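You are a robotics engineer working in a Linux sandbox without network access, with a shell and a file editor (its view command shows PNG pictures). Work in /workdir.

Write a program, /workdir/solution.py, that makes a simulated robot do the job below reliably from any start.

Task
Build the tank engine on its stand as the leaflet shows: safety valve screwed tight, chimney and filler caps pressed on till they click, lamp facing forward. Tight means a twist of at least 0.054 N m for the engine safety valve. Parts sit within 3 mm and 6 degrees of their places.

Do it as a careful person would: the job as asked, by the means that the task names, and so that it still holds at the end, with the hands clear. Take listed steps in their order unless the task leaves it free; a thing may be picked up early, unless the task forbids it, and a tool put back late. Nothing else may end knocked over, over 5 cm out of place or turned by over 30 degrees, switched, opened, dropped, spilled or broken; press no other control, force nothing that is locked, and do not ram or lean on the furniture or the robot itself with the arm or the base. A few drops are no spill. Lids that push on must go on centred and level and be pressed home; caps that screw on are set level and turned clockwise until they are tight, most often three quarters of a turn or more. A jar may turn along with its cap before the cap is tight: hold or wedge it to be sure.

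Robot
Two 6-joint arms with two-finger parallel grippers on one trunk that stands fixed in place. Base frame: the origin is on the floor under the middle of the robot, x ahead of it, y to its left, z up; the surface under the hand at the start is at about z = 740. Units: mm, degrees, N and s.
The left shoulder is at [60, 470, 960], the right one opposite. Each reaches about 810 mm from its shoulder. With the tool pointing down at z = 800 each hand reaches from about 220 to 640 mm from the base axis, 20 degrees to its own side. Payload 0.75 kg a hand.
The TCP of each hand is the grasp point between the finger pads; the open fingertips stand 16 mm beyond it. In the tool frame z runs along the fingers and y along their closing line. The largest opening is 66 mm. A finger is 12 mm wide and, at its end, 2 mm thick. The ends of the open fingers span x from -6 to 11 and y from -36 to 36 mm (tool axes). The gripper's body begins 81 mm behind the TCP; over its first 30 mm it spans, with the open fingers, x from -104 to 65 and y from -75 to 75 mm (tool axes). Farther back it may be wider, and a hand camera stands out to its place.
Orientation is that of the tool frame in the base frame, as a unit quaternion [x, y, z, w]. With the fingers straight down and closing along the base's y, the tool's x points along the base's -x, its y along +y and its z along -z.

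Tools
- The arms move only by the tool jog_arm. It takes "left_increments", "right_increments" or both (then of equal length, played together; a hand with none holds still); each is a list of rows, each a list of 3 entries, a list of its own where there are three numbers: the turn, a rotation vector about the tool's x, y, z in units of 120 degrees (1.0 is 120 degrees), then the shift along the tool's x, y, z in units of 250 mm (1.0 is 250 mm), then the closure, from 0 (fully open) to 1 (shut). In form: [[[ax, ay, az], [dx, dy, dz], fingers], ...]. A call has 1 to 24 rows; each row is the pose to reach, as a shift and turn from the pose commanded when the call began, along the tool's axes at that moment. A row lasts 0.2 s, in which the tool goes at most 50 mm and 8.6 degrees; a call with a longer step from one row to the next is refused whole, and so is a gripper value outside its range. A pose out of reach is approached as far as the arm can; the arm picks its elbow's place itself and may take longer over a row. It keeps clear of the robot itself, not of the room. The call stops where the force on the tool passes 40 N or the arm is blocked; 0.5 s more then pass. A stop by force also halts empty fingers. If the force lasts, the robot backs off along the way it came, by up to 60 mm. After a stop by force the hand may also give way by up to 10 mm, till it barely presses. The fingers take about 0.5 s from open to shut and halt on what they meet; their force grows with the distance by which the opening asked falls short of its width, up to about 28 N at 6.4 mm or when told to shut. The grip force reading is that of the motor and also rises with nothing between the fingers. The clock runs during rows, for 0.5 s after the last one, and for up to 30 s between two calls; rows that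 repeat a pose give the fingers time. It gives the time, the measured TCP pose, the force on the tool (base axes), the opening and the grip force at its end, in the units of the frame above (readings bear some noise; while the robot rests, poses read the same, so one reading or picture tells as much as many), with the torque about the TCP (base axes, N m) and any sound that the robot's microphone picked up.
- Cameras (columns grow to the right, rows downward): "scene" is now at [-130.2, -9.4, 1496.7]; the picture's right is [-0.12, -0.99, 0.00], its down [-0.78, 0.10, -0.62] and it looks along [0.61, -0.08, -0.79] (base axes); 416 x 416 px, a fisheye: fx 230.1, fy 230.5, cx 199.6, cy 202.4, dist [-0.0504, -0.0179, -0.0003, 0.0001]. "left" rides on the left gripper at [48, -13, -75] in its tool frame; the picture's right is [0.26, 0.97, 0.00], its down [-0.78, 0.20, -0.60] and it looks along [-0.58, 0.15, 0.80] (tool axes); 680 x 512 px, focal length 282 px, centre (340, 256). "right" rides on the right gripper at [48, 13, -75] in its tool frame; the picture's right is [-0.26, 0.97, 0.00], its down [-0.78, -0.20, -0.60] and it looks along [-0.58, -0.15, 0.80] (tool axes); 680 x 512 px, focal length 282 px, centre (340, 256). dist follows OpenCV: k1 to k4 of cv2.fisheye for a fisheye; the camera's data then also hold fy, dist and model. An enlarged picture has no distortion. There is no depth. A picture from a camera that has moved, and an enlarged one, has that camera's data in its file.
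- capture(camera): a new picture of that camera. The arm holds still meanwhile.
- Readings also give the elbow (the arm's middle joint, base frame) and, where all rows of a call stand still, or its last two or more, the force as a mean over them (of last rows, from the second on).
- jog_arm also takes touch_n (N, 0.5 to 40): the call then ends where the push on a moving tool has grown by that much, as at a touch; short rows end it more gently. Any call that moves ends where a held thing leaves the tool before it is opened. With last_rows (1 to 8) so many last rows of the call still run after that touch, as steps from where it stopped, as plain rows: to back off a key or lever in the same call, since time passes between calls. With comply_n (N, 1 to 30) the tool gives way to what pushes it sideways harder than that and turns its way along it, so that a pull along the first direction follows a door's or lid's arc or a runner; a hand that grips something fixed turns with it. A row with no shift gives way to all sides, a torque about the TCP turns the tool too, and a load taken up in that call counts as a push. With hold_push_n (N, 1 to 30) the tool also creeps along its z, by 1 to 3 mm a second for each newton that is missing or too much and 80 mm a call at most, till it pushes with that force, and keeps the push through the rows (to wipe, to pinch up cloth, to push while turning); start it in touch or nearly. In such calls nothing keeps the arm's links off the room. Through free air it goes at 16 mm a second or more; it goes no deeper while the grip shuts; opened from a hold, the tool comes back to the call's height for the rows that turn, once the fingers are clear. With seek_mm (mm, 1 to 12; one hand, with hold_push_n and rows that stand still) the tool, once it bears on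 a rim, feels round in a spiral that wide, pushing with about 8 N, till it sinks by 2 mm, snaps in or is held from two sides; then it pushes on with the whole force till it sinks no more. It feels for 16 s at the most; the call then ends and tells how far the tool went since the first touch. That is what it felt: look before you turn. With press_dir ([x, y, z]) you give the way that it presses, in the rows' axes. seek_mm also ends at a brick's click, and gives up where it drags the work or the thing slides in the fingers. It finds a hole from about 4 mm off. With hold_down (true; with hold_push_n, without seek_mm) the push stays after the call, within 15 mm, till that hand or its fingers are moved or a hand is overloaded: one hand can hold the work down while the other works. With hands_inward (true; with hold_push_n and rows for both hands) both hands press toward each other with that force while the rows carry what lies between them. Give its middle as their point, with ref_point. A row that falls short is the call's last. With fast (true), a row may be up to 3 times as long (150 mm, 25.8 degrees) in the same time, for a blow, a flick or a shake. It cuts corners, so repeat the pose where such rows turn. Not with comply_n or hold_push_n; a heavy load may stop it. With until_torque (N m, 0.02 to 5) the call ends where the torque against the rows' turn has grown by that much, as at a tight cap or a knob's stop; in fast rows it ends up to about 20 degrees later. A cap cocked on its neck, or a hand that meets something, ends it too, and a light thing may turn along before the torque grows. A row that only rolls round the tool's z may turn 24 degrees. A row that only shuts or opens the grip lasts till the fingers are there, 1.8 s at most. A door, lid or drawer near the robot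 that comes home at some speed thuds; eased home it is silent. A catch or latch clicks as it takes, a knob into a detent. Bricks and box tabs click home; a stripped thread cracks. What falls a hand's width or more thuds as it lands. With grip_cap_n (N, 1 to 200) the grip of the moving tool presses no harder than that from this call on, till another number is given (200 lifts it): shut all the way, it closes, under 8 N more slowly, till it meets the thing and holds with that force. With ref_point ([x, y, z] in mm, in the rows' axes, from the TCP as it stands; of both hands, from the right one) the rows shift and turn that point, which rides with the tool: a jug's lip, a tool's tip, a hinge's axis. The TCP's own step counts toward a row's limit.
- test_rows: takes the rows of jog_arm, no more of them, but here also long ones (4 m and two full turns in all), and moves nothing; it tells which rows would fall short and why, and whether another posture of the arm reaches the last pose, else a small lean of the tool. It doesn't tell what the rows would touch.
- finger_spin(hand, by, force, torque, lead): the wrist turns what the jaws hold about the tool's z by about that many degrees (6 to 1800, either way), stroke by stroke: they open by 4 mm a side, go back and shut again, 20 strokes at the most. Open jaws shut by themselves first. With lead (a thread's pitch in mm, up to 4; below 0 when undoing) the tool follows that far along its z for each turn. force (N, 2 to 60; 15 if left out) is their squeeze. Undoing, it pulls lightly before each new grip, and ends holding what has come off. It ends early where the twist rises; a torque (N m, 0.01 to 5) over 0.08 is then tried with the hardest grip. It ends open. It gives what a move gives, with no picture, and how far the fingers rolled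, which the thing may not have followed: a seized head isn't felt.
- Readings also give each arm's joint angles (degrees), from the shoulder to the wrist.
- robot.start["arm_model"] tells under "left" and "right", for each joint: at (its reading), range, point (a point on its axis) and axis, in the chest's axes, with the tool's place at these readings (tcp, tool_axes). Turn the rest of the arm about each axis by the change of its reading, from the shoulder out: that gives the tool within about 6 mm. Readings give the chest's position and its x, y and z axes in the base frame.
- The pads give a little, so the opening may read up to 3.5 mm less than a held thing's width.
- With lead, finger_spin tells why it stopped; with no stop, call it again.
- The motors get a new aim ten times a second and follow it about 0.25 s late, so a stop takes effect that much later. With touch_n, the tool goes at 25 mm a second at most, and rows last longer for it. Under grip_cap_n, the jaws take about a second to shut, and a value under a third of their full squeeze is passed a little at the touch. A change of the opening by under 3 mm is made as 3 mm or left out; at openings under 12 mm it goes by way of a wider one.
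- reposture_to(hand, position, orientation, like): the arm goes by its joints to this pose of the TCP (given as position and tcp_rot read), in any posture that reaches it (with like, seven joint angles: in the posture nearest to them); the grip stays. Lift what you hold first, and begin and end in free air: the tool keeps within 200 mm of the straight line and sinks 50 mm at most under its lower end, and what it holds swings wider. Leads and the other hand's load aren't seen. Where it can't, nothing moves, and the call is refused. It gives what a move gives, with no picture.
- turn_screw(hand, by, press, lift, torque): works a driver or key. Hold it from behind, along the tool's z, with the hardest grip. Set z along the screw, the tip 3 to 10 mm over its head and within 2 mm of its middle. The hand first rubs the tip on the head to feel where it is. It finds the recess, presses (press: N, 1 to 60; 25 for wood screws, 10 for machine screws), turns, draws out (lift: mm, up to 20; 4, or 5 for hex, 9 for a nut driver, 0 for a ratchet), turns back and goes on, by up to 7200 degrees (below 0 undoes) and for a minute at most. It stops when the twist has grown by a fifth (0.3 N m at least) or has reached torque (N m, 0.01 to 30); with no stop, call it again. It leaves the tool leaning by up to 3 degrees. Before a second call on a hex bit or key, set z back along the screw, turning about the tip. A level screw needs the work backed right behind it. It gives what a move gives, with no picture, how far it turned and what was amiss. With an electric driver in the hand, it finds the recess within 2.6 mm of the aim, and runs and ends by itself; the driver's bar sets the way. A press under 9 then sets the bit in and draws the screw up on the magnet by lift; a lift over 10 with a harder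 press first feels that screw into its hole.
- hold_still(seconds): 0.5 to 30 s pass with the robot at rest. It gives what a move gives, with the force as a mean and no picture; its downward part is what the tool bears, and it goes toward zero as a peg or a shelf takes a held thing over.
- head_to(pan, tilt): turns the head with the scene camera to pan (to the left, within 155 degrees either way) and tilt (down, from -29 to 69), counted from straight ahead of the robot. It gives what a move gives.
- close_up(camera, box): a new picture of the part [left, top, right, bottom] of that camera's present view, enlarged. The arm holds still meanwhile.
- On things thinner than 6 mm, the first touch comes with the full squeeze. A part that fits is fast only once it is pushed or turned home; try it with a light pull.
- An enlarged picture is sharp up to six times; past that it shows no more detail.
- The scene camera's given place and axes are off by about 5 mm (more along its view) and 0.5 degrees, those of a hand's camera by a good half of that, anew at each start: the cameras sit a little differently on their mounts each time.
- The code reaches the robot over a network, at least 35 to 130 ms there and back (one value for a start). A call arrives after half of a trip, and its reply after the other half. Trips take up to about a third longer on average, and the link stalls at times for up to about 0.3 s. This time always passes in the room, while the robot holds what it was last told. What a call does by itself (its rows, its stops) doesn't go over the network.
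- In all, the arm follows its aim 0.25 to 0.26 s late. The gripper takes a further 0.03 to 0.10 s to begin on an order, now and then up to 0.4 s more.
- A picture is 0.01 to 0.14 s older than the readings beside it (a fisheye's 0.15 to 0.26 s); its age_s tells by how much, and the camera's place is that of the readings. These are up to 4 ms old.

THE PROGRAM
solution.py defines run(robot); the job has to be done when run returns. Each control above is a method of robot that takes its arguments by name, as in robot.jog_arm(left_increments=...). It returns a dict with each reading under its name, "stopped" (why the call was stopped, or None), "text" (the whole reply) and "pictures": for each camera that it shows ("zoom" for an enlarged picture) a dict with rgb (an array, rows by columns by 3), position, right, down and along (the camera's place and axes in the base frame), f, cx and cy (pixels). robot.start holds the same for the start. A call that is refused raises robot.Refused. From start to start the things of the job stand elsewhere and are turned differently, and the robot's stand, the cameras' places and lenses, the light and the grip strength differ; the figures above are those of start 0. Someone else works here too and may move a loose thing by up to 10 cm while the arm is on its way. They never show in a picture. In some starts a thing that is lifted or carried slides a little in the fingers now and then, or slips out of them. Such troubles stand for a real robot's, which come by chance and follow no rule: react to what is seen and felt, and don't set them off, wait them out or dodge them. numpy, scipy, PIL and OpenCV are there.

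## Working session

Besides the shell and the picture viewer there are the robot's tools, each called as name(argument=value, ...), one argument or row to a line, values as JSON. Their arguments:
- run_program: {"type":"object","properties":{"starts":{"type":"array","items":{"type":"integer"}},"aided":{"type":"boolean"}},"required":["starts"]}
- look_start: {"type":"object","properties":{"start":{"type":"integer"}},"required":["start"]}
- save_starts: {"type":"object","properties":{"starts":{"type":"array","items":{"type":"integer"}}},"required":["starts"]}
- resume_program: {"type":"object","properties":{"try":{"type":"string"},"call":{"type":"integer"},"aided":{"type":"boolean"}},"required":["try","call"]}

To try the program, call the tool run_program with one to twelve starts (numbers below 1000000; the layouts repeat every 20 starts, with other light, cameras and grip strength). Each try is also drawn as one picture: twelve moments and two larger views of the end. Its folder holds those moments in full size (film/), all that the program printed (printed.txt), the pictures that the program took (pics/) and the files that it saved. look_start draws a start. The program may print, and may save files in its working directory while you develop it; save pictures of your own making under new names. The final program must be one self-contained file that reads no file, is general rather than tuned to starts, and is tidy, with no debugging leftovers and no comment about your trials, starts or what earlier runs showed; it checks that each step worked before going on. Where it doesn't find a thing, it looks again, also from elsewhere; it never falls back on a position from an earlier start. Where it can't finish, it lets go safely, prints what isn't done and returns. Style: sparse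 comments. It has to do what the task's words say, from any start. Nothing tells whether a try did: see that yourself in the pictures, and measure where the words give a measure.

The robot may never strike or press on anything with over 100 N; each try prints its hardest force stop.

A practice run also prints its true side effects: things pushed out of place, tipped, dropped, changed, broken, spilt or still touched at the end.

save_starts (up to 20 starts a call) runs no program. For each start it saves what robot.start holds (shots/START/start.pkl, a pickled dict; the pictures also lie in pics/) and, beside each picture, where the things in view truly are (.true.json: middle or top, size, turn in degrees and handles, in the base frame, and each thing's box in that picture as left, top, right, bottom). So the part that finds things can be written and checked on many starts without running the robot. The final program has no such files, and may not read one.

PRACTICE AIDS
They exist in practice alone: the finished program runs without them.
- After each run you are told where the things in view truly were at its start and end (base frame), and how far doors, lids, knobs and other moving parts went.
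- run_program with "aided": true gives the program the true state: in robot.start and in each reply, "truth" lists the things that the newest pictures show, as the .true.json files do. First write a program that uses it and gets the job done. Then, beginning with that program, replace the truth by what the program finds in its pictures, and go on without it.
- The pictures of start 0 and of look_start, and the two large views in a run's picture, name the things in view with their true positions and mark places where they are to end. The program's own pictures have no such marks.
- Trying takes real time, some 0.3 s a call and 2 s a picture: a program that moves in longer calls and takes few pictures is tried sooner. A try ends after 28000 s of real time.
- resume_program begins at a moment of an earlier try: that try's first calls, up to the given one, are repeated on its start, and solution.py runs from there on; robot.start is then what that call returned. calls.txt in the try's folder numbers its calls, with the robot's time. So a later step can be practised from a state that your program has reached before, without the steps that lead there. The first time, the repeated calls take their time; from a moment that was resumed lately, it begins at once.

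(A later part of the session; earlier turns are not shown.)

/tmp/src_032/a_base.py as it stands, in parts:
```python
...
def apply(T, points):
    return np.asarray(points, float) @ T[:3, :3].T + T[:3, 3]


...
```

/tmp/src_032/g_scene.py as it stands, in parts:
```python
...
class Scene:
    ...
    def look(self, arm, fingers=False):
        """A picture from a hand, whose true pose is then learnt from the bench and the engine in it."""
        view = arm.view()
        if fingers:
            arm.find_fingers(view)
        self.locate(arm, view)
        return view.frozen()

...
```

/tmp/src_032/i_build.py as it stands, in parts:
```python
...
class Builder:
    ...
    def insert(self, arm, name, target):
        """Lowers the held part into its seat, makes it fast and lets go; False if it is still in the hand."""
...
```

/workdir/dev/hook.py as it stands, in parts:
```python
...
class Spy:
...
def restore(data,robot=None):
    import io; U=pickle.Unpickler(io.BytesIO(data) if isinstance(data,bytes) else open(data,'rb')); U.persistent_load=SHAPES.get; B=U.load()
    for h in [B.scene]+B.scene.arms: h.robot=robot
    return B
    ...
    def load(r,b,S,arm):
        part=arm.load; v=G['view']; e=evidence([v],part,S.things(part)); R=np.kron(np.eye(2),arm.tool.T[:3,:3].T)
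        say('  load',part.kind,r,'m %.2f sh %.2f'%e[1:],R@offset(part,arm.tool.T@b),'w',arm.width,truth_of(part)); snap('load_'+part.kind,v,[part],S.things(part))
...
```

```bash
cd /workdir; awk '$1>=335 && $1<=432' runs/032_start32/trace.txt | cut -c1-200; cat dev/show.py
```

```text
335 486s     follow None [-0.5, 0.1, 0.7] q3 58 F 15
336 487s     follow None [-0.1, 0.4, 0.7] q3 57 F 13
336 487s    settle [[0.1, -0.4, -0.7]] calls 4
337 488s     creep [0.1, 0.6, 0.3] [-0.1, 0.0, 0.2] F 13
338 489s     grip 0.00 w 46.50 f 33.00 [1.1, -1.3, 1.1]
339 491s     follow smokebox [0.5, 0.1, 2.6] q3 57 F 14
340 491s    look left NOT LOCATED
340 491s   load smokebox True m 0.84 sh 1.00 [1.1, 0.0, 0.1, 0.1, 0.5, 0.2] w 46.50 truth-me [-9.3, 0.7, -0.6] t1 y169.0
340 491s  plan smokebox left cost 6.70 stage [499. 328. 749.] tilts 42 42 w 46.50 4.3s
342 502s     follow smokebox [1.8, -0.7, -1.3] q3 114 F 3
343 502s   load smokebox True m 0.85 sh 1.00 [0.3, 0.0, -0.0, 0.0, 0.1, -0.0] w 46.50 truth-me [-9.2, 0.4, 0.3] t0 y130.0
344 504s     follow smokebox [1.1, -0.6, 0.2] q3 115 F 2
345 505s     creep [0.6, -0.3, 0.3] [0.3, -0.0, 0.1] F 3
346 506s     grip 62.50 w 62.60 f 0.10 [-0.2, 0.1, -0.3]
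347 508s     follow None [1.0, -1.1, 0.2] q3 118 F 9
347 508s  plan smokebox left cost 0.70 final tilts 20 20 w 48.00 0.2s
348 512s     follow None [1.8, -1.2, 1.3] q3 64 F 3
350 512s   exam smokebox True m 0.74 sh 1.00 [0.3, 0.0, -0.1, -0.4, -0.0, 0.1] up 1.00 riv [] truth-me [-9.5, 0.2, -0.5] t0 y130.0
351 513s     follow None [1.2, -1.3, -1.0] q3 69 F 4
352 515s     follow None [0.8, -0.9, -0.1] q3 71 F 4
353 516s     follow None [-1.0, -0.1, -0.2] q3 69 F 5
354 518s     follow None [-0.4, -0.8, 0.0] q3 71 F 5
354 518s    settle [[0.4, 0.7, -0.2]] calls 4
356 520s     creep [-0.4, -0.2, -1.2] [-0.1, 0.2, -0.2] F 4
357 521s     grip 0.00 w 47.10 f 32.50 [0.1, 0.5, -0.2]
358 523s     follow smokebox [1.0, 0.4, 3.0] q3 71 F 6
360 523s   load smokebox True m 0.80 sh 1.00 [-0.9, -0.1, -1.1, -0.0, -2.4, 0.3] w 47.10 truth-me [-9.1, 1.3, 0.2] t0 y130.0
360 523s  plan smokebox left cost 0.42 final tilts 20 22 w 47.10 0.1s
361 525s    ! jog_arm ['stopped in row 4 (left hand): the held thing left the tool; the commanded pose is now the measured one']
361 525s >>> smokebox: the left arm stopped: stopped in row 4 (left hand): the held thing left the tool; the commanded pose is now the measured one
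364 529s     follow None [-0.3, 0.3, 0.4] q3 53 F 6
365 529s found ['smokebox'] missing []
366 529s   exam smokebox True m 0.80 sh 1.00 [-0.0, -0.9, 0.4, -0.7, -0.3, -1.3] up 1.00 riv [] truth-me [-8.8, 0.2, -0.6] t0 y128.0
366 529s  plan smokebox left cost 0.68 final tilts 19 20 w 48.00 0.2s
367 532s     follow None [-1.7, -1.4, 2.4] q3 66 F 4
369 532s   exam smokebox True m 0.79 sh 1.00 [0.2, 0.2, -0.1, -0.5, -0.4, -0.3] up 1.00 riv [] truth-me [-9.0, 0.0, -0.5] t0 y128.0
370 534s     follow None [0.3, -1.0, 1.0] q3 70 F 5
371 536s     follow None [0.8, -0.7, 0.8] q3 71 F 4
371 536s    settle [[-0.8, 0.7, -0.8]] calls 2
372 537s     creep [-0.5, -0.6, 0.1] [-0.2, 0.0, 0.1] F 5
373 538s     grip 0.00 w 47.10 f 33.20 [-0.0, 0.5, -0.3]
374 540s     follow smokebox [0.9, 0.7, 2.0] q3 73 F 6
376 540s   load smokebox True m 0.80 sh 1.00 [-0.4, -0.1, -1.0, -0.3, -0.8, 0.5] w 47.10 truth-me [-8.9, 0.9, 0.0] t1 y128.0
376 540s  plan smokebox left cost 0.40 final tilts 18 21 w 47.10 0.1s
377 546s     follow smokebox [1.5, -0.7, 1.7] q3 54 F 5
379 546s   load smokebox True m 0.83 sh 1.00 [-0.5, 0.1, 1.8, -3.8, 0.5, -2.0] w 47.10 truth-me [-9.2, -1.1, -0.8] t5 y-90.0
380 547s     follow smokebox [1.6, -0.8, 2.3] q3 59 F 17
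381 549s     follow smokebox [1.2, -0.8, 2.4] q3 61 F 4
382 550s     follow smokebox [0.4, 0.7, 0.5] q3 60 F 7
383 552s     follow smokebox [0.7, 0.9, 0.1] q3 61 F 4
384 553s     follow smokebox [0.0, 0.2, 0.9] q3 59 F 8
385 555s     follow smokebox [-0.8, 0.1, -0.8] q3 61 F 1
386 556s     follow smokebox [-1.3, -0.2, 0.1] q3 60 F 7
387 558s     follow smokebox [0.1, -0.3, -0.2] q3 61 F 1
387 558s    settle [[-0.1, 0.1, 0.3], [-0.1, 0.0, 0.3]] calls 8
389 560s     creep [2.2, -3.5, 7.4] [-0.7, -0.7, 0.3] F 14
390 562s     follow smokebox [-1.0, -0.8, -0.6] q3 61 F 17
391 563s     follow smokebox [1.0, -0.8, 1.1] q3 61 F 9
391 563s    STIR True [2.4, -1.3, 0.8] calls 2
391 563s     creep [2.4, -1.3, 0.8] [-0.2, -0.1, -0.0] F 9
392 564s     grip 63.10 w 62.90 f 0.00 [-0.4, -0.0, -0.7]
393 566s     follow None [0.1, 0.8, -1.1] q3 62 F 13
396 569s     follow None [-1.3, 1.3, -0.7] q3 71 F 12
398 569s SEATED smokebox m 0.75 [-1.0, -0.5, 0.4] [-0.0, 0.4, 0.2] hd 91 views 2 truth-me [-8.5, -0.2, 0.1] t0 y-90.0 cpu 91 wall 1021
398 569s FITTED smokebox
398 569s  plan boiler left cost 7.66 final tilts 40 40 w 42.00 0.4s
399 572s     follow None [-0.9, 2.8, -0.5] q3 63 F 12
400 572s   exam boiler True m 0.80 sh 0.89 [1.0, -0.3, 0.0, -0.2, -0.3, -0.1] up 1.00 riv [] truth-me [-9.5, 0.2, -0.2] t0 y-94.0
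401 573s     follow None [-2.4, 1.2, -1.8] q3 63 F 3
402 575s     follow None [0.3, 0.3, 0.4] q3 63 F 3
402 575s    settle [[-0.2, -0.4, -0.5]] calls 2
403 576s     creep [0.4, 0.5, 0.3] [0.1, -0.2, -0.0] F 5
404 577s     grip 0.00 w 41.50 f 33.00 [-0.2, -0.1, -0.5]
405 578s     follow boiler [0.0, 0.7, 0.1] q3 64 F 14
406 578s   load boiler False m 0.82 sh 0.85 [-5.3, 0.1, 4.6, -0.6, -10.3, -0.6] w 41.50 truth-me [-8.5, 0.3, 0.5] t11 y-94.0
406 578s  plan boiler left cost 3.68 final tilts 40 50 w 41.50 0.1s
407 582s     follow boiler [1.0, -1.5, 2.1] q3 66 F 3
408 582s   load boiler True m 0.22 sh 0.85 [-0.0, -1.1, -1.4, 0.3, -1.5, 0.2] w 40.90 truth-me [-9.2, 19.2, -35.5] t58 y-87.0
409 584s     follow boiler [0.1, -1.6, 2.7] q3 67 F 1
410 586s     follow boiler [3.2, -0.6, 16.3] q3 67 F 9
411 587s     follow boiler [0.6, -0.3, 2.6] q3 67 F 8
411 587s >>> boiler: something is in the hand's way
411 587s  plan boiler left cost 6.12 final tilts 52 52 w 40.90 0.1s
412 589s     follow boiler [0.7, 0.5, 3.4] q3 68 F 4
413 589s   load boiler True m 0.21 sh 0.84 [-0.8, -1.3, 0.7, 1.3, 2.2, -0.3] w 40.90 truth-me [-10.6, 19.6, -35.4] t58 y-88.0
414 590s     follow boiler [-0.2, -0.4, 1.2] q3 64 F 13
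415 592s     follow boiler [3.9, 0.5, 14.7] q3 65 F 9
416 593s     follow boiler [0.8, 0.2, 1.8] q3 64 F 9
416 593s >>> boiler: something is in the hand's way
416 593s  plan boiler left cost 5.10 final tilts 49 50 w 40.90 0.1s
417 595s     follow boiler [1.5, -0.4, 1.8] q3 64 F 5
418 595s   load boiler True m 0.22 sh 0.85 [-1.2, -0.3, -1.9, 1.4, -2.9, 0.8] w 40.90 truth-me [-11.1, 19.2, -35.2] t61 y-91.0
419 597s     follow boiler [1.9, 1.2, 2.0] q3 64 F 13
420 598s     follow boiler [6.5, 0.5, 14.9] q3 64 F 9
421 600s     follow boiler [1.3, 0.0, 2.0] q3 63 F 8
421 600s >>> boiler: something is in the hand's way
421 600s  plan boiler left cost 5.91 final tilts 52 52 w 40.90 0.1s
422 602s     follow boiler [1.4, 0.9, 2.6] q3 64 F 6
423 602s   load boiler False m 0.24 sh 0.88 [-3.2, -2.0, -1.9, 3.4, -4.3, 0.2] w 40.90 truth-me [-14.3, 14.1, -34.4] t58 y-93.0
423 602s  plan boiler left cost 6.54 final tilts 52 57 w 40.90 0.1s
424 605s     follow boiler [3.7, 3.9, 1.3] q3 61 F 3
425 605s   load boiler True m 0.20 sh 0.89 [-0.1, 0.6, 0.4, 0.1, -0.6, 0.6] w 40.90 truth-me [-14.8, 11.6, -34.4] t55 y-98.0
426 606s     follow boiler [2.9, 2.6, 2.0] q3 60 F 13
427 608s     follow boiler [3.5, -1.1, 14.3] q3 60 F 7
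428 610s     follow boiler [1.5, 1.0, 2.1] q3 60 F 7
428 610s >>> boiler: something is in the hand's way
428 610s  plan boiler left cost 7.14 final tilts 57 57 w 40.90 0.1s
429 612s     follow boiler [1.3, 2.0, 1.8] q3 60 F 3
430 612s   load boiler False m 0.73 sh 1.00 [-33.5, 0.4, 9.2, -0.3, -50.6, 0.9] w 40.90 truth-me [-13.3, 1.2, -2.0] t55 y-100.0
430 612s  plan boiler left cost 13.01 stage [528. 302. 806.] tilts 57 18 w 40.90 5.2s
432 625s     follow boiler [1.1, 0.7, -0.4] q3 70 F 4
import sys,glob,cv2,numpy as np
run=glob.glob('/workdir/runs/%03d_start%s'%(int(sys.argv[1]),sys.argv[2]))[0]; ims=[]
for a in sys.argv[3:]:
    for f in sorted(glob.glob(run+'/o/%s*.jpg'%(a.zfill(4) if a.isdigit() else '*'+a))):
        im=cv2.imread(f); s=min(680/im.shape[1],512/im.shape[0]) if im.shape[1]<1500 else 1; im=cv2.resize(im,None,fx=s,fy=s,interpolation=cv2.INTER_AREA); cv2.putText(im,f.split('/')[-1][:-4],(4,16),0,.55,(0,255,255),2); ims.append(im)
h=max(i.shape[0] for i in ims); w=max(i.shape[1] for i in ims); ims=[np.pad(i,((0,h-i.shape[0]),(0,w-i.shape[1]),(0,0))) for i in ims]; c=1 if w>1500 else min(len(ims),2 if len(ims)==4 else 3)
while len(ims)%c: ims.append(ims[0]*0)
cv2.imwrite('/workdir/v/a.png',np.vstack([np.hstack(ims[i:i+c]) for i in range(0,len(ims),c)]))
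```

```bash
cd /workdir; cat dev/why.py | head -30; cat > /tmp/bg.py <<'E'
import sys; sys.path.insert(0,'/workdir/dev')
from hook import *
import re
kind=sys.argv[1]
for run in sorted(glob.glob('/workdir/runs/029_*')+glob.glob('/workdir/runs/032_*')):
    L=[l for l in open(run+'/trace.txt') if '  load '+kind in l]
    S=sorted(glob.glob(run+'/s/*look.pkl')); N=np.array([int(os.path.basename(s)[:4]) for s in S])
    last=None
    for l in L:
        n=int(l.split()[0]); k=np.flatnonzero(N<=n)[-1]
        try: B=restore(S[k])
        except Exception as e: print('x',e); continue
        arm=next((a for a in B.scene.arms if a.load),None)
        if not arm: continue
        G_=inv(arm.load.local); p=apply(G_,PAD)
        new=last is None or not np.allclose(B.taken_at,last); last=B.taken_at
        print(run[-11:] if new else ' '*11,n,'pad',p.round(0),'y',G_[:3,1].round(2),'z',G_[:3,2].round(2),'|',l.split('load '+kind)[1][:75].strip(),re.findall(r' t\d+',l)[-1:])
E
python3 /tmp/bg.py boiler | cut -c1-190 | head -120
```

```text
import sys; sys.path.insert(0,'/workdir/dev')
from replay import *
def state_at(r,s,n):
    F=sorted(glob.glob(rundir(r,s)+'/s/*.pkl')); return restore([f for f in F if int(os.path.basename(f)[:4])<=n][-1])
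def why(B,kind,name=None):
    S=B.scene
    for part in [p for p in S.loose if p.kind==kind]:
        P=B.planner(part,name); print(kind,'at',part.middle.round(),'z axis',part.T[:3,2].round(2),'x axis',part.T[:3,0].round(2),'bench',S.bench.T[:3,3].round(),'near',[(o.kind,round(norm(o.middle-part.middle))) for o in S.loose if o is not part and norm(o.middle-part.middle)<130])
        for tag,obs in (('all',P.obstacles),('no loose',[b for b in P.obstacles if b not in S.loose]),('floors',S.floors)):
            c,poses,sp=P.picks(obs); k,g=np.unravel_index(c.argmin(),c.shape); T=poses[k,g]@P.grasps.tool[g]
            print(' picks',tag,np.isfinite(c).sum(1),'min %.1f'%c.min(),'z',T[:3,2].round(2),'q',S.arms[k].joints(T).round(),'w',P.grasps.width[g])
        c,_=P.drops(P.seat,P.obstacles+P.ghosts); print(' drops',np.isfinite(c).sum(1),c.min(1).round(1)); leg=P.first_leg(); print(' leg',leg and (leg.cost,leg.final,leg.target[:3,3].round(),leg.target[:3,2].round(1)))
if __name__=='__main__':
    for a in sys.argv[1:]:
        r,s,n,kind=a.split(':'); print('==',a); why(state_at(r,s,int(n)),kind)
/029_start0 398 pad [ 8.  0. 36.] y [0.   0.98 0.21] z [-0.5   0.18 -0.85] | True m 0.83 sh 0.95 [-0.1, 0.2, -0.3, -0.8, -0.2, -0.4] w 40.90 truth-me [ [' t6']
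            407 pad [ 8. -0. 35.] y [-0.    0.98  0.19] z [-0.5   0.17 -0.85] | False m 0.83 sh 0.92 [2.3, -0.0, -2.8, 0.3, 24.8, 0.5] w 40.90 truth-me [- [' t24']
            410 pad [ 8.  0. 35.] y [-0.01  0.98  0.2 ] z [-0.09  0.2  -0.98] | True m 0.81 sh 0.92 [-0.0, 0.1, 0.0, -0.2, -0.0, -0.1] w 40.90 truth-me [- [' t0']
/029_start0 429 pad [-4.  0. 37.] y [0. 1. 0.] z [ 0.  0. -1.] | True m 0.79 sh 1.00 [0.3, -0.0, -0.5, -0.4, 0.4, -0.2] w 41.50 truth-me [- [' t1']
            432 pad [-4.  0. 36.] y [ 0.    1.   -0.01] z [ 0.01 -0.01 -1.  ] | True m 0.82 sh 1.00 [0.0, -0.0, -0.0, 0.0, 0.1, -0.0] w 41.50 truth-me [-8 [' t1']
/029_start1 112 pad [-5. -0. 35.] y [ 0.    0.98 -0.21] z [-0.13 -0.21 -0.97] | True m 0.82 sh 1.00 [-0.4, 0.1, 0.2, -0.4, -0.1, -0.1] w 41.00 truth-me [0 [' t1']
            114 pad [-5. -0. 35.] y [ 0.    0.98 -0.21] z [-0.13 -0.21 -0.97] | True m 0.81 sh 1.00 [0.0, 0.0, -0.0, -0.2, 0.2, 0.0] w 41.00 truth-me [1.3 [' t0']
/029_start1 129 pad [-5.  0. 36.] y [ 0.   -0.98 -0.21] z [ 0.61  0.16 -0.78] | True m 0.78 sh 0.97 [-0.2, 0.0, 0.2, 0.2, 0.7, 0.1] w 41.00 truth-me [1.2, [' t0']
029_start11 355 pad [ 8.  0. 37.] y [0. 1. 0.] z [-0.5   0.   -0.87] | True m 0.79 sh 0.93 [-1.7, 0.0, -0.0, -0.1, -0.5, -0.2] w 41.40 truth-me [ [' t6']
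            357 pad [ 7. -0. 38.] y [ 0.  1. -0.] z [-0.51 -0.   -0.86] | True m 0.79 sh 0.93 [0.1, -0.1, -0.1, 0.2, -0.0, 0.1] w 41.40 truth-me [-1 [' t0']
029_start13 516 pad [ 3.  1. 64.] y [-0.87 -0.5   0.  ] z [ 0.13 -0.22 -0.97] | True m 0.82 sh 0.60 [-0.5, -0.0, 0.5, -0.3, 0.3, 0.4] w 12.20 truth-me [11 [' t6']
            520 pad [ 3.  0. 65.] y [-0.86 -0.51 -0.  ] z [ 0.13 -0.22 -0.97] | True m 0.79 sh 0.61 [0.2, 0.1, -0.2, -0.1, 0.3, -0.1] w 12.20 truth-me [9. [' t2']
029_start14 427 pad [-5. -0. 35.] y [ 0.    0.91 -0.41] z [-0.26 -0.39 -0.88] | True m 0.81 sh 1.00 [-0.4, 0.0, 0.1, 0.4, -0.2, -0.1] w 41.40 truth-me [-8 [' t6']
            435 pad [-5. -0. 35.] y [ 0.    0.92 -0.4 ] z [-0.26 -0.39 -0.88] | True m 0.80 sh 1.00 [-0.0, 0.0, 0.0, 0.0, -0.0, 0.0] w 41.40 truth-me [-8. [' t0']
029_start14 453 pad [-5.  0. 37.] y [ 0. -1.  0.] z [ 0.13  0.   -0.99] | True m 0.81 sh 0.95 [-0.2, 0.0, -0.3, -0.1, -0.3, -0.1] w 41.40 truth-me [ [' t0']
            455 pad [-5.  0. 37.] y [-0. -1. -0.] z [ 0.14  0.   -0.99] | True m 0.83 sh 0.95 [0.1, 0.1, -0.1, -0.1, 0.1, -0.1] w 41.40 truth-me [-9 [' t1']
029_start17 504 pad [ 2. -0. 41.] y [ 0.  0. -1.] z [-0.5   0.87  0.  ] | True m 0.78 sh 1.00 [0.1, 0.2, -0.1, -0.2, 0.1, -0.3] w 51.40 truth-me [-9 [' t101']
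            506 pad [ 2. -0. 41.] y [-0.01 -0.   -1.  ] z [-0.5   0.87  0.  ] | True m 0.80 sh 1.00 [-0.1, 0.0, 0.0, -0.0, -0.1, 0.0] w 51.40 truth-me [-8 [' t90']
029_start17 521 pad [35.  0. 36.] y [0. 1. 0.] z [-0.92  0.   -0.38] | True m 0.79 sh 1.00 [0.7, 0.1, 0.2, -0.1, 0.2, -0.1] w 41.30 truth-me [-8. [' t90']
            524 pad [35. -0. 36.] y [-0.  1. -0.] z [-0.92 -0.   -0.39] | False m 0.68 sh 1.00 [-22.3, 1.9, 2.6, -2.4, -40.1, -4.7] w 40.90 truth-me [' t60']
            534 pad [38. -1. 33.] y [-0.04  1.   -0.08] z [-0.95 -0.01  0.3 ] | False m 0.84 sh 1.00 [-5.5, -0.6, -2.7, 3.1, -2.8, -5.1] w 40.90 truth-me [' t92']
            537 pad [37. -0. 38.] y [-0.02  0.98 -0.18] z [-0.94  0.05  0.34] | True m 0.88 sh 1.00 [-0.2, -1.0, -0.2, 1.0, -0.3, 0.4] w 40.90 truth-me [- [' t90']
029_start17 556 pad [36.  0. 35.] y [0. 1. 0.] z [-0.92  0.   -0.38] | True m 0.80 sh 1.00 [0.4, -0.2, -0.4, 0.4, 0.3, -0.3] w 41.30 truth-me [-9 [' t90']
029_start17 571 pad [-5. -0. 37.] y [ 0.   -0.98 -0.21] z [ 0.61 -0.16  0.78] | True m 0.70 sh 1.00 [-0.3, -0.0, 0.0, 0.2, -0.3, 0.2] w 40.90 truth-me [-8 [' t139']
            574 pad [-6. -0. 38.] y [-0.01 -0.98 -0.21] z [ 0.61 -0.17  0.78] | True m 0.77 sh 1.00 [-0.1, 0.1, 0.1, -0.3, -0.1, 0.1] w 40.90 truth-me [-6 [' t90']
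029_start17 589 pad [-5.  0. 38.] y [0. 1. 0.] z [ 0.5   0.   -0.87] | True m 0.75 sh 0.96 [-0.3, -0.2, -0.3, 0.3, -0.1, -0.2] w 41.30 truth-me [ [' t89']
            592 pad [-5.  0. 37.] y [0.   1.   0.01] z [ 0.5   0.   -0.87] | True m 0.75 sh 0.96 [-0.1, 0.1, 0.2, -0.1, -0.1, -0.1] w 41.30 truth-me [- [' t0']
/029_start2 402 pad [ 8.  0. 38.] y [0. 1. 0.] z [-0.61  0.   -0.79] | True m 0.81 sh 0.97 [0.1, 0.1, -0.1, -0.2, -0.1, -0.0] w 41.30 truth-me [1 [' t6']
            405 pad [ 8. -0. 38.] y [-0.  1. -0.] z [-0.61 -0.   -0.79] | True m 0.79 sh 0.97 [0.0, -0.1, -0.0, 0.2, -0.1, 0.1] w 41.30 truth-me [10 [' t1']
/029_start3 569 pad [10.  0. 37.] y [0. 1. 0.] z [-0.71  0.   -0.71] | True m 0.80 sh 1.00 [0.2, 0.0, -0.0, -0.1, 0.3, -0.3] w 41.40 truth-me [-3 [' t0']
            571 pad [10. -0. 37.] y [ 0.    1.   -0.01] z [-0.7  -0.   -0.71] | True m 0.80 sh 1.00 [-0.0, 0.0, -0.0, -0.1, -0.1, -0.1] w 41.40 truth-me [ [' t0']
            595 pad [10. -0. 37.] y [ 0.    1.   -0.01] z [-0.7  -0.   -0.71] | True m 0.79 sh 1.00 [0.4, -0.0, -0.3, 0.0, 2.5, 0.0] w 41.40 truth-me [-2. [' t4']
            612 pad [10. -0. 37.] y [ 0.    1.   -0.01] z [-0.67 -0.   -0.74] | True m 0.79 sh 1.00 [0.7, 0.0, -0.6, 0.1, 3.1, 0.2] w 41.40 truth-me [-2.7 [' t4']
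/029_start5 379 pad [ 3.  1. 41.] y [0. 0. 1.] z [0.61 0.79 0.  ] | True m 0.73 sh 0.78 [-0.1, 0.0, 0.3, 0.2, 0.1, -0.3] w 51.50 truth-me [2.0 [' t81']
/029_start8 390 pad [ 9.  0. 38.] y [0. 1. 0.] z [-0.5   0.   -0.87] | True m 0.80 sh 0.96 [-0.4, 0.1, -0.2, -0.3, 0.0, -0.1] w 41.60 truth-me [- [' t0']
            392 pad [ 8. -0. 38.] y [-0.    1.   -0.01] z [-0.5  -0.   -0.87] | True m 0.79 sh 0.96 [0.1, -0.1, -0.1, 0.1, -0.0, 0.1] w 41.60 truth-me [-0 [' t0']
032_start20 425 pad [ 7.  1. 35.] y [0.   0.81 0.59] z [-0.57  0.48 -0.66] | True m 0.82 sh 0.95 [0.8, -0.1, -0.4, -1.3, 0.7, -2.0] w 41.00 truth-me [7 [' t6']
            428 pad [ 7.  1. 35.] y [0.02 0.83 0.56] z [-0.56  0.47 -0.68] | True m 0.80 sh 0.95 [-0.0, 0.0, 0.0, 0.0, -0.0, 0.0] w 41.00 truth-me [8.5 [' t1']
032_start20 443 pad [-5.  0. 37.] y [ 0. -1.  0.] z [ 0.17  0.   -0.98] | True m 0.83 sh 0.93 [0.0, -0.1, -0.4, -0.1, -0.1, -0.1] w 41.50 truth-me [ [' t0']
            445 pad [-5. -0. 37.] y [-0. -1. -0.] z [ 0.18  0.   -0.98] | True m 0.83 sh 0.93 [0.1, 0.2, -0.2, -0.3, 0.1, -0.0] w 41.50 truth-me [8. [' t1']
032_start23 451 pad [-5. -0. 35.] y [ 0.    0.98 -0.21] z [-0.17 -0.2  -0.96] | True m 0.81 sh 0.99 [-0.2, 0.1, -0.2, -0.5, -0.1, 0.1] w 40.90 truth-me [7 [' t0']
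            453 pad [-6. -0. 35.] y [-0.    0.98 -0.22] z [-0.18 -0.21 -0.96] | True m 0.81 sh 0.99 [0.0, 0.0, 0.0, 0.1, 0.0, 0.0] w 40.90 truth-me [7.3, [' t0']
032_start23 472 pad [-33.   0.  63.] y [-0.5  -0.87  0.  ] z [ 0.43 -0.25 -0.87] | False m 0.81 sh 0.87 [-10.0, -1.7, 1.4, 2.0, -13.1, -2.5] w 15.70 truth-me [' t12']
032_start24 511 pad [-5.  0. 35.] y [0. 1. 0.] z [-0.42  0.   -0.91] | True m 0.79 sh 1.00 [-0.7, 0.1, -0.4, 0.0, -0.0, 0.4] w 40.60 truth-me [-3 [' t5']
            514 pad [-6. -0. 35.] y [-0.01  1.    0.  ] z [-0.42  0.   -0.91] | True m 0.78 sh 1.00 [-0.0, -0.0, 0.1, 0.1, 0.6, 0.0] w 40.60 truth-me [-3. [' t1']
032_start24 527 pad [-6.  0. 38.] y [ 0. -1.  0.] z [ 0.17  0.   -0.98] | True m 0.81 sh 0.94 [-0.1, -0.2, -0.5, 0.5, -0.4, 0.1] w 41.30 truth-me [- [' t0']
            529 pad [-6. -0. 37.] y [-0.   -1.    0.01] z [ 0.18 -0.01 -0.98] | True m 0.83 sh 0.94 [0.2, 0.2, -0.1, -0.5, 0.3, -0.0] w 41.30 truth-me [-3 [' t1']
032_start26 494 pad [ 9.  0. 38.] y [0. 1. 0.] z [-0.5   0.   -0.87] | True m 0.81 sh 0.94 [-0.4, 0.1, -0.1, -0.2, -0.2, -0.2] w 41.60 truth-me [ [' t6']
            496 pad [ 8. -0. 38.] y [ 0.    1.   -0.01] z [-0.5  -0.   -0.86] | False m 0.81 sh 0.97 [-1.5, 0.2, 1.9, -4.2, -6.5, -2.4] w 41.40 truth-me [ [' t8']
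            498 pad [ 9.  0. 39.] y [-0.    1.   -0.09] z [-0.6  -0.07 -0.8 ] | True m 0.78 sh 0.98 [-0.0, -0.0, 0.1, 0.0, 0.0, 0.1] w 41.40 truth-me [-7. [' t0']
032_start27 423 pad [-5.  0. 35.] y [ 0. -1.  0.] z [ 0.17  0.   -0.98] | True m 0.81 sh 0.90 [-0.3, -0.1, -0.2, 0.2, 0.2, -0.0] w 41.40 truth-me [- [' t5']
            425 pad [-4. -0. 35.] y [-0. -1.  0.] z [ 0.17 -0.   -0.99] | True m 0.84 sh 0.90 [-0.1, 0.1, 0.1, -0.1, -0.2, 0.0] w 41.40 truth-me [-1 [' t1']
032_start27 440 pad [37.  0. 37.] y [0. 1. 0.] z [-0.64  0.   -0.77] | False m 0.84 sh 0.84 [-4.7, 0.1, 4.0, -0.4, -9.5, -0.3] w 41.40 truth-me [ [' t9']
            443 pad [37.  0. 37.] y [-0.    1.   -0.01] z [-0.76 -0.01 -0.65] | True m 0.21 sh 0.84 [0.7, 0.3, -1.5, -0.6, -2.1, 0.9] w 40.90 truth-me [-9 [' t75']
            448 pad [37.  0. 34.] y [-0.02  1.   -0.  ] z [-0.78 -0.02 -0.62] | True m 0.20 sh 0.81 [2.1, -0.2, 1.0, -0.4, 1.8, -0.6] w 40.90 truth-me [-1 [' t81']
            453 pad [39.  1. 34.] y [-0.02  1.   -0.02] z [-0.76 -0.02 -0.65] | True m 0.21 sh 0.79 [0.9, -0.4, -1.6, -0.2, 0.3, -1.3] w 40.90 truth-me [- [' t79']
            458 pad [38.  0. 32.] y [-0.01  1.   -0.04] z [-0.76 -0.03 -0.65] | True m 0.20 sh 0.78 [1.1, -0.2, -1.0, 0.3, 0.1, -0.1] w 40.90 truth-me [-1 [' t79']
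            466 pad [38.  0. 31.] y [ 0.    1.   -0.03] z [-0.76 -0.02 -0.65] | False m 0.80 sh 0.99 [-14.2, 0.7, -2.0, -4.6, -17.1, -7.9] w 40.90 truth-m [' t19']
            468 pad [28. -1. 32.] y [ 0.01  0.98 -0.19] z [-0.92 -0.07 -0.39] | True m 0.78 sh 0.99 [0.2, 0.0, -0.2, 0.0, 0.6, -0.1] w 40.90 truth-me [-9. [' t89']
032_start27 483 pad [38.  0. 36.] y [0. 1. 0.] z [-0.91  0.   -0.42] | True m 0.81 sh 0.99 [0.5, -0.1, 0.3, 0.1, 0.1, 0.1] w 41.40 truth-me [-10. [' t90']
            485 pad [38.  0. 35.] y [0. 1. 0.] z [-0.91  0.   -0.42] | False m 0.60 sh 1.00 [-23.6, 1.4, 4.6, -1.8, -39.6, -2.3] w 40.90 truth-me [' t64']
            489 pad [41. -0. 32.] y [-0.03  1.   -0.04] z [-0.97 -0.02  0.25] | False m 0.87 sh 1.00 [-19.1, -0.4, -11.4, 4.7, -25.2, -7.4] w 40.90 truth- [' t114']
            492 pad [40.  0. 37.] y [-0.01  0.98 -0.19] z [-0.77  0.11  0.63] | True m 0.87 sh 1.00 [0.1, -0.1, 0.1, 0.1, 0.2, 0.0] w 40.90 truth-me [-9.5 [' t90']
032_start27 505 pad [36.  0. 36.] y [0. 1. 0.] z [-0.94  0.   -0.34] | True m 0.80 sh 1.00 [-0.1, -0.1, -0.1, 0.1, 0.1, 0.1] w 41.40 truth-me [-9 [' t90']
            508 pad [35.  0. 36.] y [0. 1. 0.] z [-0.94  0.   -0.34] | False m 0.58 sh 1.00 [-20.1, -0.2, 1.4, -1.0, -37.1, 2.8] w 40.90 truth-me [' t63']
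            512 pad [37.  1. 33.] y [-0.02  1.    0.05] z [-0.96 -0.03  0.29] | False m 0.77 sh 1.00 [-17.5, 0.6, -9.0, 1.6, -23.7, -2.1] w 40.90 truth-me [' t114']
            515 pad [38.  0. 37.] y [-0.01  1.    0.  ] z [-0.76 -0.01  0.65] | True m 0.80 sh 1.00 [-0.9, 0.2, -1.2, 2.5, -1.5, -2.9] w 40.90 truth-me [- [' t92']
032_start27 532 pad [35.  0. 36.] y [0. 1. 0.] z [-0.94  0.   -0.34] | True m 0.79 sh 1.00 [-0.2, -0.2, 0.1, 0.2, -0.0, 0.0] w 41.40 truth-me [-1 [' t90']
            535 pad [35.  0. 36.] y [0. 1. 0.] z [-0.94  0.   -0.34] | False m 0.16 sh 1.00 [1.9, -1.6, 2.0, 2.1, 2.2, 0.5] w 40.90 truth-me [-12 [' t75']
            537 pad [38.  0. 36.] y [0.04 1.   0.02] z [-0.93  0.04 -0.38] | True m 0.17 sh 1.00 [0.7, 0.1, 0.8, 0.9, 0.3, 3.2] w 40.90 truth-me [-12.6 [' t79']
            542 pad [39.  0. 36.] y [0.03 1.   0.08] z [-0.92  0.06 -0.38] | True m 0.18 sh 1.00 [-2.0, -0.9, 1.3, 3.1, -3.5, 4.9] w 40.90 truth-me [-1 [' t85']
032_start29 405 pad [-5.  1. 38.] y [ 0.    0.81 -0.59] z [ 0.42 -0.53 -0.73] | True m 0.66 sh 0.99 [-0.4, 0.5, 1.6, -0.4, -2.6, -4.0] w 41.90 truth-me [5 [' t56']
            407 pad [-6.  2. 39.] y [ 0.07  0.82 -0.57] z [ 0.38 -0.55 -0.75] | True m 0.73 sh 0.99 [-0.1, -0.1, 0.0, -0.2, 0.1, 0.1] w 41.60 truth-me [3. [' t0']
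032_start29 421 pad [-7.  0. 37.] y [ 0. -1.  0.] z [ 0.57  0.   -0.82] | True m 0.80 sh 0.97 [-0.2, 0.0, -0.4, 0.4, -0.0, 0.4] w 41.40 truth-me [2. [' t0']
            424 pad [-6.  0. 36.] y [ 0.   -1.    0.01] z [ 0.57 -0.01 -0.82] | True m 0.79 sh 0.97 [0.1, 0.1, -0.1, 0.0, 0.0, -0.0] w 41.40 truth-me [1.5 [' t1']
032_start30 382 pad [37.  0. 37.] y [0. 1. 0.] z [-0.57  0.   -0.82] | True m 0.83 sh 0.78 [-0.4, 0.0, -0.4, -0.0, -0.3, -0.0] w 41.40 truth-me [ [' t5']
032_start30 396 pad [37.  0. 37.] y [0. 1. 0.] z [-0.64  0.   -0.77] | True m 0.81 sh 0.81 [-0.2, 0.0, -0.3, -0.1, -0.3, -0.0] w 41.40 truth-me [ [' t6']
032_start30 415 pad [-35.  -0.  37.] y [0.   0.81 0.59] z [-0.5   0.51 -0.7 ] | True m 0.79 sh 0.98 [0.2, -0.7, 0.3, -3.7, -1.7, -0.6] w 41.00 truth-me [3 [' t75']
            418 pad [-35.  -1.  38.] y [-0.02  0.84  0.54] z [-0.52  0.45 -0.72] | True m 0.78 sh 0.98 [-0.9, 0.1, 2.0, 0.2, 3.5, -0.2] w 41.00 truth-me [3.9 [' t3']
032_start30 432 pad [37.  0. 38.] y [0. 1. 0.] z [-0.64  0.   -0.77] | False m 0.82 sh 0.90 [-5.9, 0.1, 4.8, -0.9, -11.2, -0.6] w 41.40 truth-me [' t12']
            434 pad [37.  0. 38.] y [-0.    1.   -0.02] z [-0.78 -0.01 -0.63] | True m 0.18 sh 0.88 [0.7, -0.1, 1.2, -1.3, 2.9, -1.0] w 40.90 truth-me [7. [' t82']
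            439 pad [38.  1. 40.] y [-0.01  1.   -0.05] z [-0.75 -0.04 -0.66] | True m 0.16 sh 0.85 [0.7, 0.0, 2.2, 0.0, 4.2, -2.5] w 40.90 truth-me [5.8, [' t89']
            444 pad [40. -0. 44.] y [ 0.02  1.   -0.08] z [-0.7  -0.04 -0.72] | True m 0.16 sh 0.85 [0.3, -0.5, -2.1, -0.2, -1.0, 0.4] w 41.00 truth-me [7 [' t90']
            449 pad [38.  1. 41.] y [ 0.01  1.   -0.07] z [-0.71 -0.04 -0.7 ] | False m 0.19 sh 0.82 [2.2, -1.3, -2.4, 1.4, 2.3, -2.1] w 41.00 truth-me [5 [' t92']
            451 pad [38.  0. 40.] y [ 0.06  1.   -0.08] z [-0.68 -0.02 -0.73] | False m 0.17 sh 0.81 [1.3, -0.8, -2.9, -0.9, 1.8, -1.7] w 41.00 truth-me [ [' t94']
            453 pad [37.  1. 38.] y [ 0.07  0.99 -0.11] z [-0.66 -0.04 -0.75] | True m 0.22 sh 0.79 [2.0, 1.2, 0.2, 0.5, 2.7, 1.7] w 40.90 truth-me [9.7, [' t99']
            458 pad [38. -0. 39.] y [ 0.05  0.99 -0.09] z [-0.62 -0.04 -0.78] | True m 0.18 sh 0.76 [1.4, -0.1, -2.2, -1.2, 1.5, 0.3] w 40.80 truth-me [7. [' t100']
032_start32 406 pad [37.  0. 37.] y [0. 1. 0.] z [-0.64  0.   -0.77] | False m 0.82 sh 0.85 [-5.3, 0.1, 4.6, -0.6, -10.3, -0.6] w 41.50 truth-me [' t11']
            408 pad [38.  0. 38.] y [ 0.    1.   -0.01] z [-0.77 -0.01 -0.64] | True m 0.22 sh 0.85 [-0.0, -1.1, -1.4, 0.3, -1.5, 0.2] w 40.90 truth-me [- [' t58']
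            413 pad [37.  1. 36.] y [ 0.    1.   -0.01] z [-0.79 -0.   -0.62] | True m 0.21 sh 0.84 [-0.8, -1.3, 0.7, 1.3, 2.2, -0.3] w 40.90 truth-me [-1 [' t58']
            418 pad [37.  2. 38.] y [0.02 1.   0.  ] z [-0.76  0.02 -0.65] | True m 0.22 sh 0.85 [-1.2, -0.3, -1.9, 1.4, -2.9, 0.8] w 40.90 truth-me [- [' t61']
            423 pad [35.  1. 36.] y [0.03 1.   0.03] z [-0.79  0.04 -0.61] | False m 0.24 sh 0.88 [-3.2, -2.0, -1.9, 3.4, -4.3, 0.2] w 40.90 truth-me [ [' t58']
            425 pad [32.  2. 36.] y [0.08 0.99 0.06] z [-0.83  0.1  -0.55] | True m 0.20 sh 0.89 [-0.1, 0.6, 0.4, 0.1, -0.6, 0.6] w 40.90 truth-me [-14 [' t55']
            430 pad [32.  2. 36.] y [0.07 0.99 0.07] z [-0.84  0.1  -0.54] | False m 0.73 sh 1.00 [-33.5, 0.4, 9.2, -0.3, -50.6, 0.9] w 40.90 truth-me [' t55']
            434 pad [41.  0. 39.] y [0.07 0.99 0.09] z [-0.95  0.04  0.31] | False m 0.78 sh 1.00 [-2.8, 1.6, 6.1, 3.7, 0.4, -14.3] w 40.90 truth-me [- [' t90']
            437 pad [47.  1. 40.] y [ 0.05  0.98 -0.17] z [-0.95  0.1   0.3 ] | True m 0.88 sh 1.00 [0.7, 2.6, 0.2, -2.2, 0.8, -2.4] w 40.90 truth-me [-9. [' t90']
032_start32 453 pad [36.  0. 35.] y [0. 1. 0.] z [-0.94  0.   -0.34] | True m 0.80 sh 1.00 [1.7, -0.0, 0.0, 0.1, 0.2, -0.3] w 41.50 truth-me [-8. [' t90']
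            456 pad [36. -0. 34.] y [ 0.  1. -0.] z [-0.94  0.   -0.35] | True m 0.21 sh 0.98 [2.4, -0.9, 0.5, 0.7, 4.0, 1.5] w 40.90 truth-me [-10. [' t73']
            461 pad [38.  1. 34.] y [0.   1.   0.02] z [-0.91  0.01 -0.41] | False m 0.23 sh 0.97 [0.5, -1.2, -3.0, 1.7, 0.0, -2.8] w 40.90 truth-me [- [' t72']
            464 pad [35.  0. 33.] y [ 0.05  1.   -0.01] z [-0.91  0.04 -0.41] | False m 0.62 sh 1.00 [-21.1, 1.7, 6.5, -2.5, -38.0, -1.6] w 40.90 truth-me [' t149']
            467 pad [38.  0. 30.] y [ 0.01  1.   -0.04] z [-0.97  0.02  0.24] | False m 0.83 sh 1.00 [-17.5, 0.3, -10.2, 3.9, -22.6, -7.8] w 40.90 truth-m [' t112']
            470 pad [36.  0. 36.] y [ 0.02  0.98 -0.19] z [-0.8   0.12  0.58] | True m 0.89 sh 1.00 [0.2, 0.2, 0.1, -0.1, 0.2, -0.2] w 40.90 truth-me [-8. [' t90']
032_start32 485 pad [36.  0. 36.] y [0. 1. 0.] z [-0.94  0.   -0.34] | True m 0.80 sh 1.00 [0.2, 0.1, -0.2, -0.1, 0.3, 0.0] w 41.50 truth-me [-8. [' t90']
            488 pad [35. -0. 36.] y [-0.  1. -0.] z [-0.94 -0.   -0.35] | False m 0.22 sh 1.00 [-0.4, -0.1, -3.6, 1.1, -2.8, -0.5] w 40.90 truth-me [' t73']
            490 pad [32. -1. 34.] y [ 0.02  1.   -0.  ] z [-0.95  0.02 -0.3 ] | False m 0.20 sh 1.00 [2.3, -0.8, -1.8, 1.0, 1.2, -0.1] w 40.90 truth-me [- [' t71']
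            493 pad [31. -0. 32.] y [ 0.04  1.   -0.  ] z [-0.95  0.03 -0.32] | False m 0.72 sh 1.00 [-30.1, 1.8, 10.4, -2.9, -38.0, -5.5] w 40.90 truth-m [' t139']
            496 pad [43.  0. 38.] y [-0.01  1.   -0.09] z [-0.94  0.02  0.33] | False m 0.81 sh 1.00 [-9.7, -0.2, -4.7, 2.6, -12.0, -4.4] w 40.90 truth-me [' t101']
            499 pad [44.  1. 40.] y [-0.    0.98 -0.18] z [-0.85  0.09  0.51] | True m 0.87 sh 1.00 [0.3, -0.1, 0.1, 0.1, 0.3, -0.1] w 40.90 truth-me [-8. [' t90']
032_start32 514 pad [34.  0. 37.] y [0. 1. 0.] z [-0.94  0.   -0.34] | True m 0.81 sh 1.00 [0.2, 0.4, -0.2, -0.5, -0.0, 0.4] w 41.50 truth-me [-8 [' t90']
            517 pad [34. -0. 37.] y [-0.01  1.    0.  ] z [-0.94 -0.01 -0.34] | False m 0.25 sh 1.00 [-1.6, -1.9, 2.4, 2.9, -0.2, 1.5] w 40.90 truth-me [- [' t71']
            519 pad [36.  0. 39.] y [0.03 1.   0.05] z [-0.94  0.04 -0.34] | True m 0.22 sh 1.00 [-0.2, -0.7, 0.5, 0.7, -0.9, 0.2] w 40.90 truth-me [-1 [' t71']
            524 pad [37.  1. 39.] y [0.04 1.   0.05] z [-0.95  0.05 -0.32] | True m 0.23 sh 1.00 [-0.7, 0.8, 0.8, -0.4, -0.1, -0.1] w 40.90 truth-me [- [' t71']
032_start35 372 pad [37.  0. 38.] y [0. 1. 0.] z [-0.64  0.   -0.77] | True m 0.80 sh 0.83 [-0.1, -0.1, -0.3, -0.2, -0.0, -0.5] w 41.30 truth-me [' t1']
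            374 pad [37. -0. 38.] y [ 0.    1.   -0.01] z [-0.64 -0.   -0.77] | True m 0.80 sh 0.83 [-0.1, 0.0, -0.1, -0.0, -0.2, 0.0] w 41.30 truth-me [- [' t1']
032_start36 387 pad [-5.  0. 35.] y [0. 1. 0.] z [-0.26  0.   -0.97] | True m 0.82 sh 1.00 [-0.1, 0.0, -1.1, -0.5, -0.3, 0.2] w 41.40 truth-me [- [' t6']
            389 pad [-6. -0. 34.] y [-0.01  1.   -0.01] z [-0.26 -0.01 -0.96] | True m 0.80 sh 1.00 [0.0, 0.0, 0.1, -0.0, 0.1, -0.1] w 41.40 truth-me [-4. [' t0']
032_start36 402 pad [-37.   0.  38.] y [ 0. -1.  0.] z [ 0.5   0.   -0.87] | True m 0.78 sh 0.70 [-0.8, 0.0, -1.0, 0.5, -0.8, 0.3] w 41.40 truth-me [-4 [' t0']
            404 pad [-36.   0.  37.] y [ 0.   -1.    0.01] z [ 0.51 -0.01 -0.86] | True m 0.78 sh 0.70 [0.1, 0.2, -0.1, -0.3, 0.1, -0.1] w 41.40 truth-me [-3 [' t1']
032_start38 546 pad [-4. -0. 36.] y [ 0.   -0.91  0.41] z [ 0.42 -0.37 -0.83] | True m 0.78 sh 0.93 [0.0, 0.0, -0.3, -0.4, 0.2, -0.1] w 41.40 truth-me [2. [' t6']
            549 pad [-4. -0. 36.] y [ 0.   -0.92  0.4 ] z [ 0.42 -0.36 -0.83] | True m 0.79 sh 0.93 [-0.0, -0.0, 0.0, 0.1, 0.0, -0.1] w 41.40 truth-me [1. [' t0']
```

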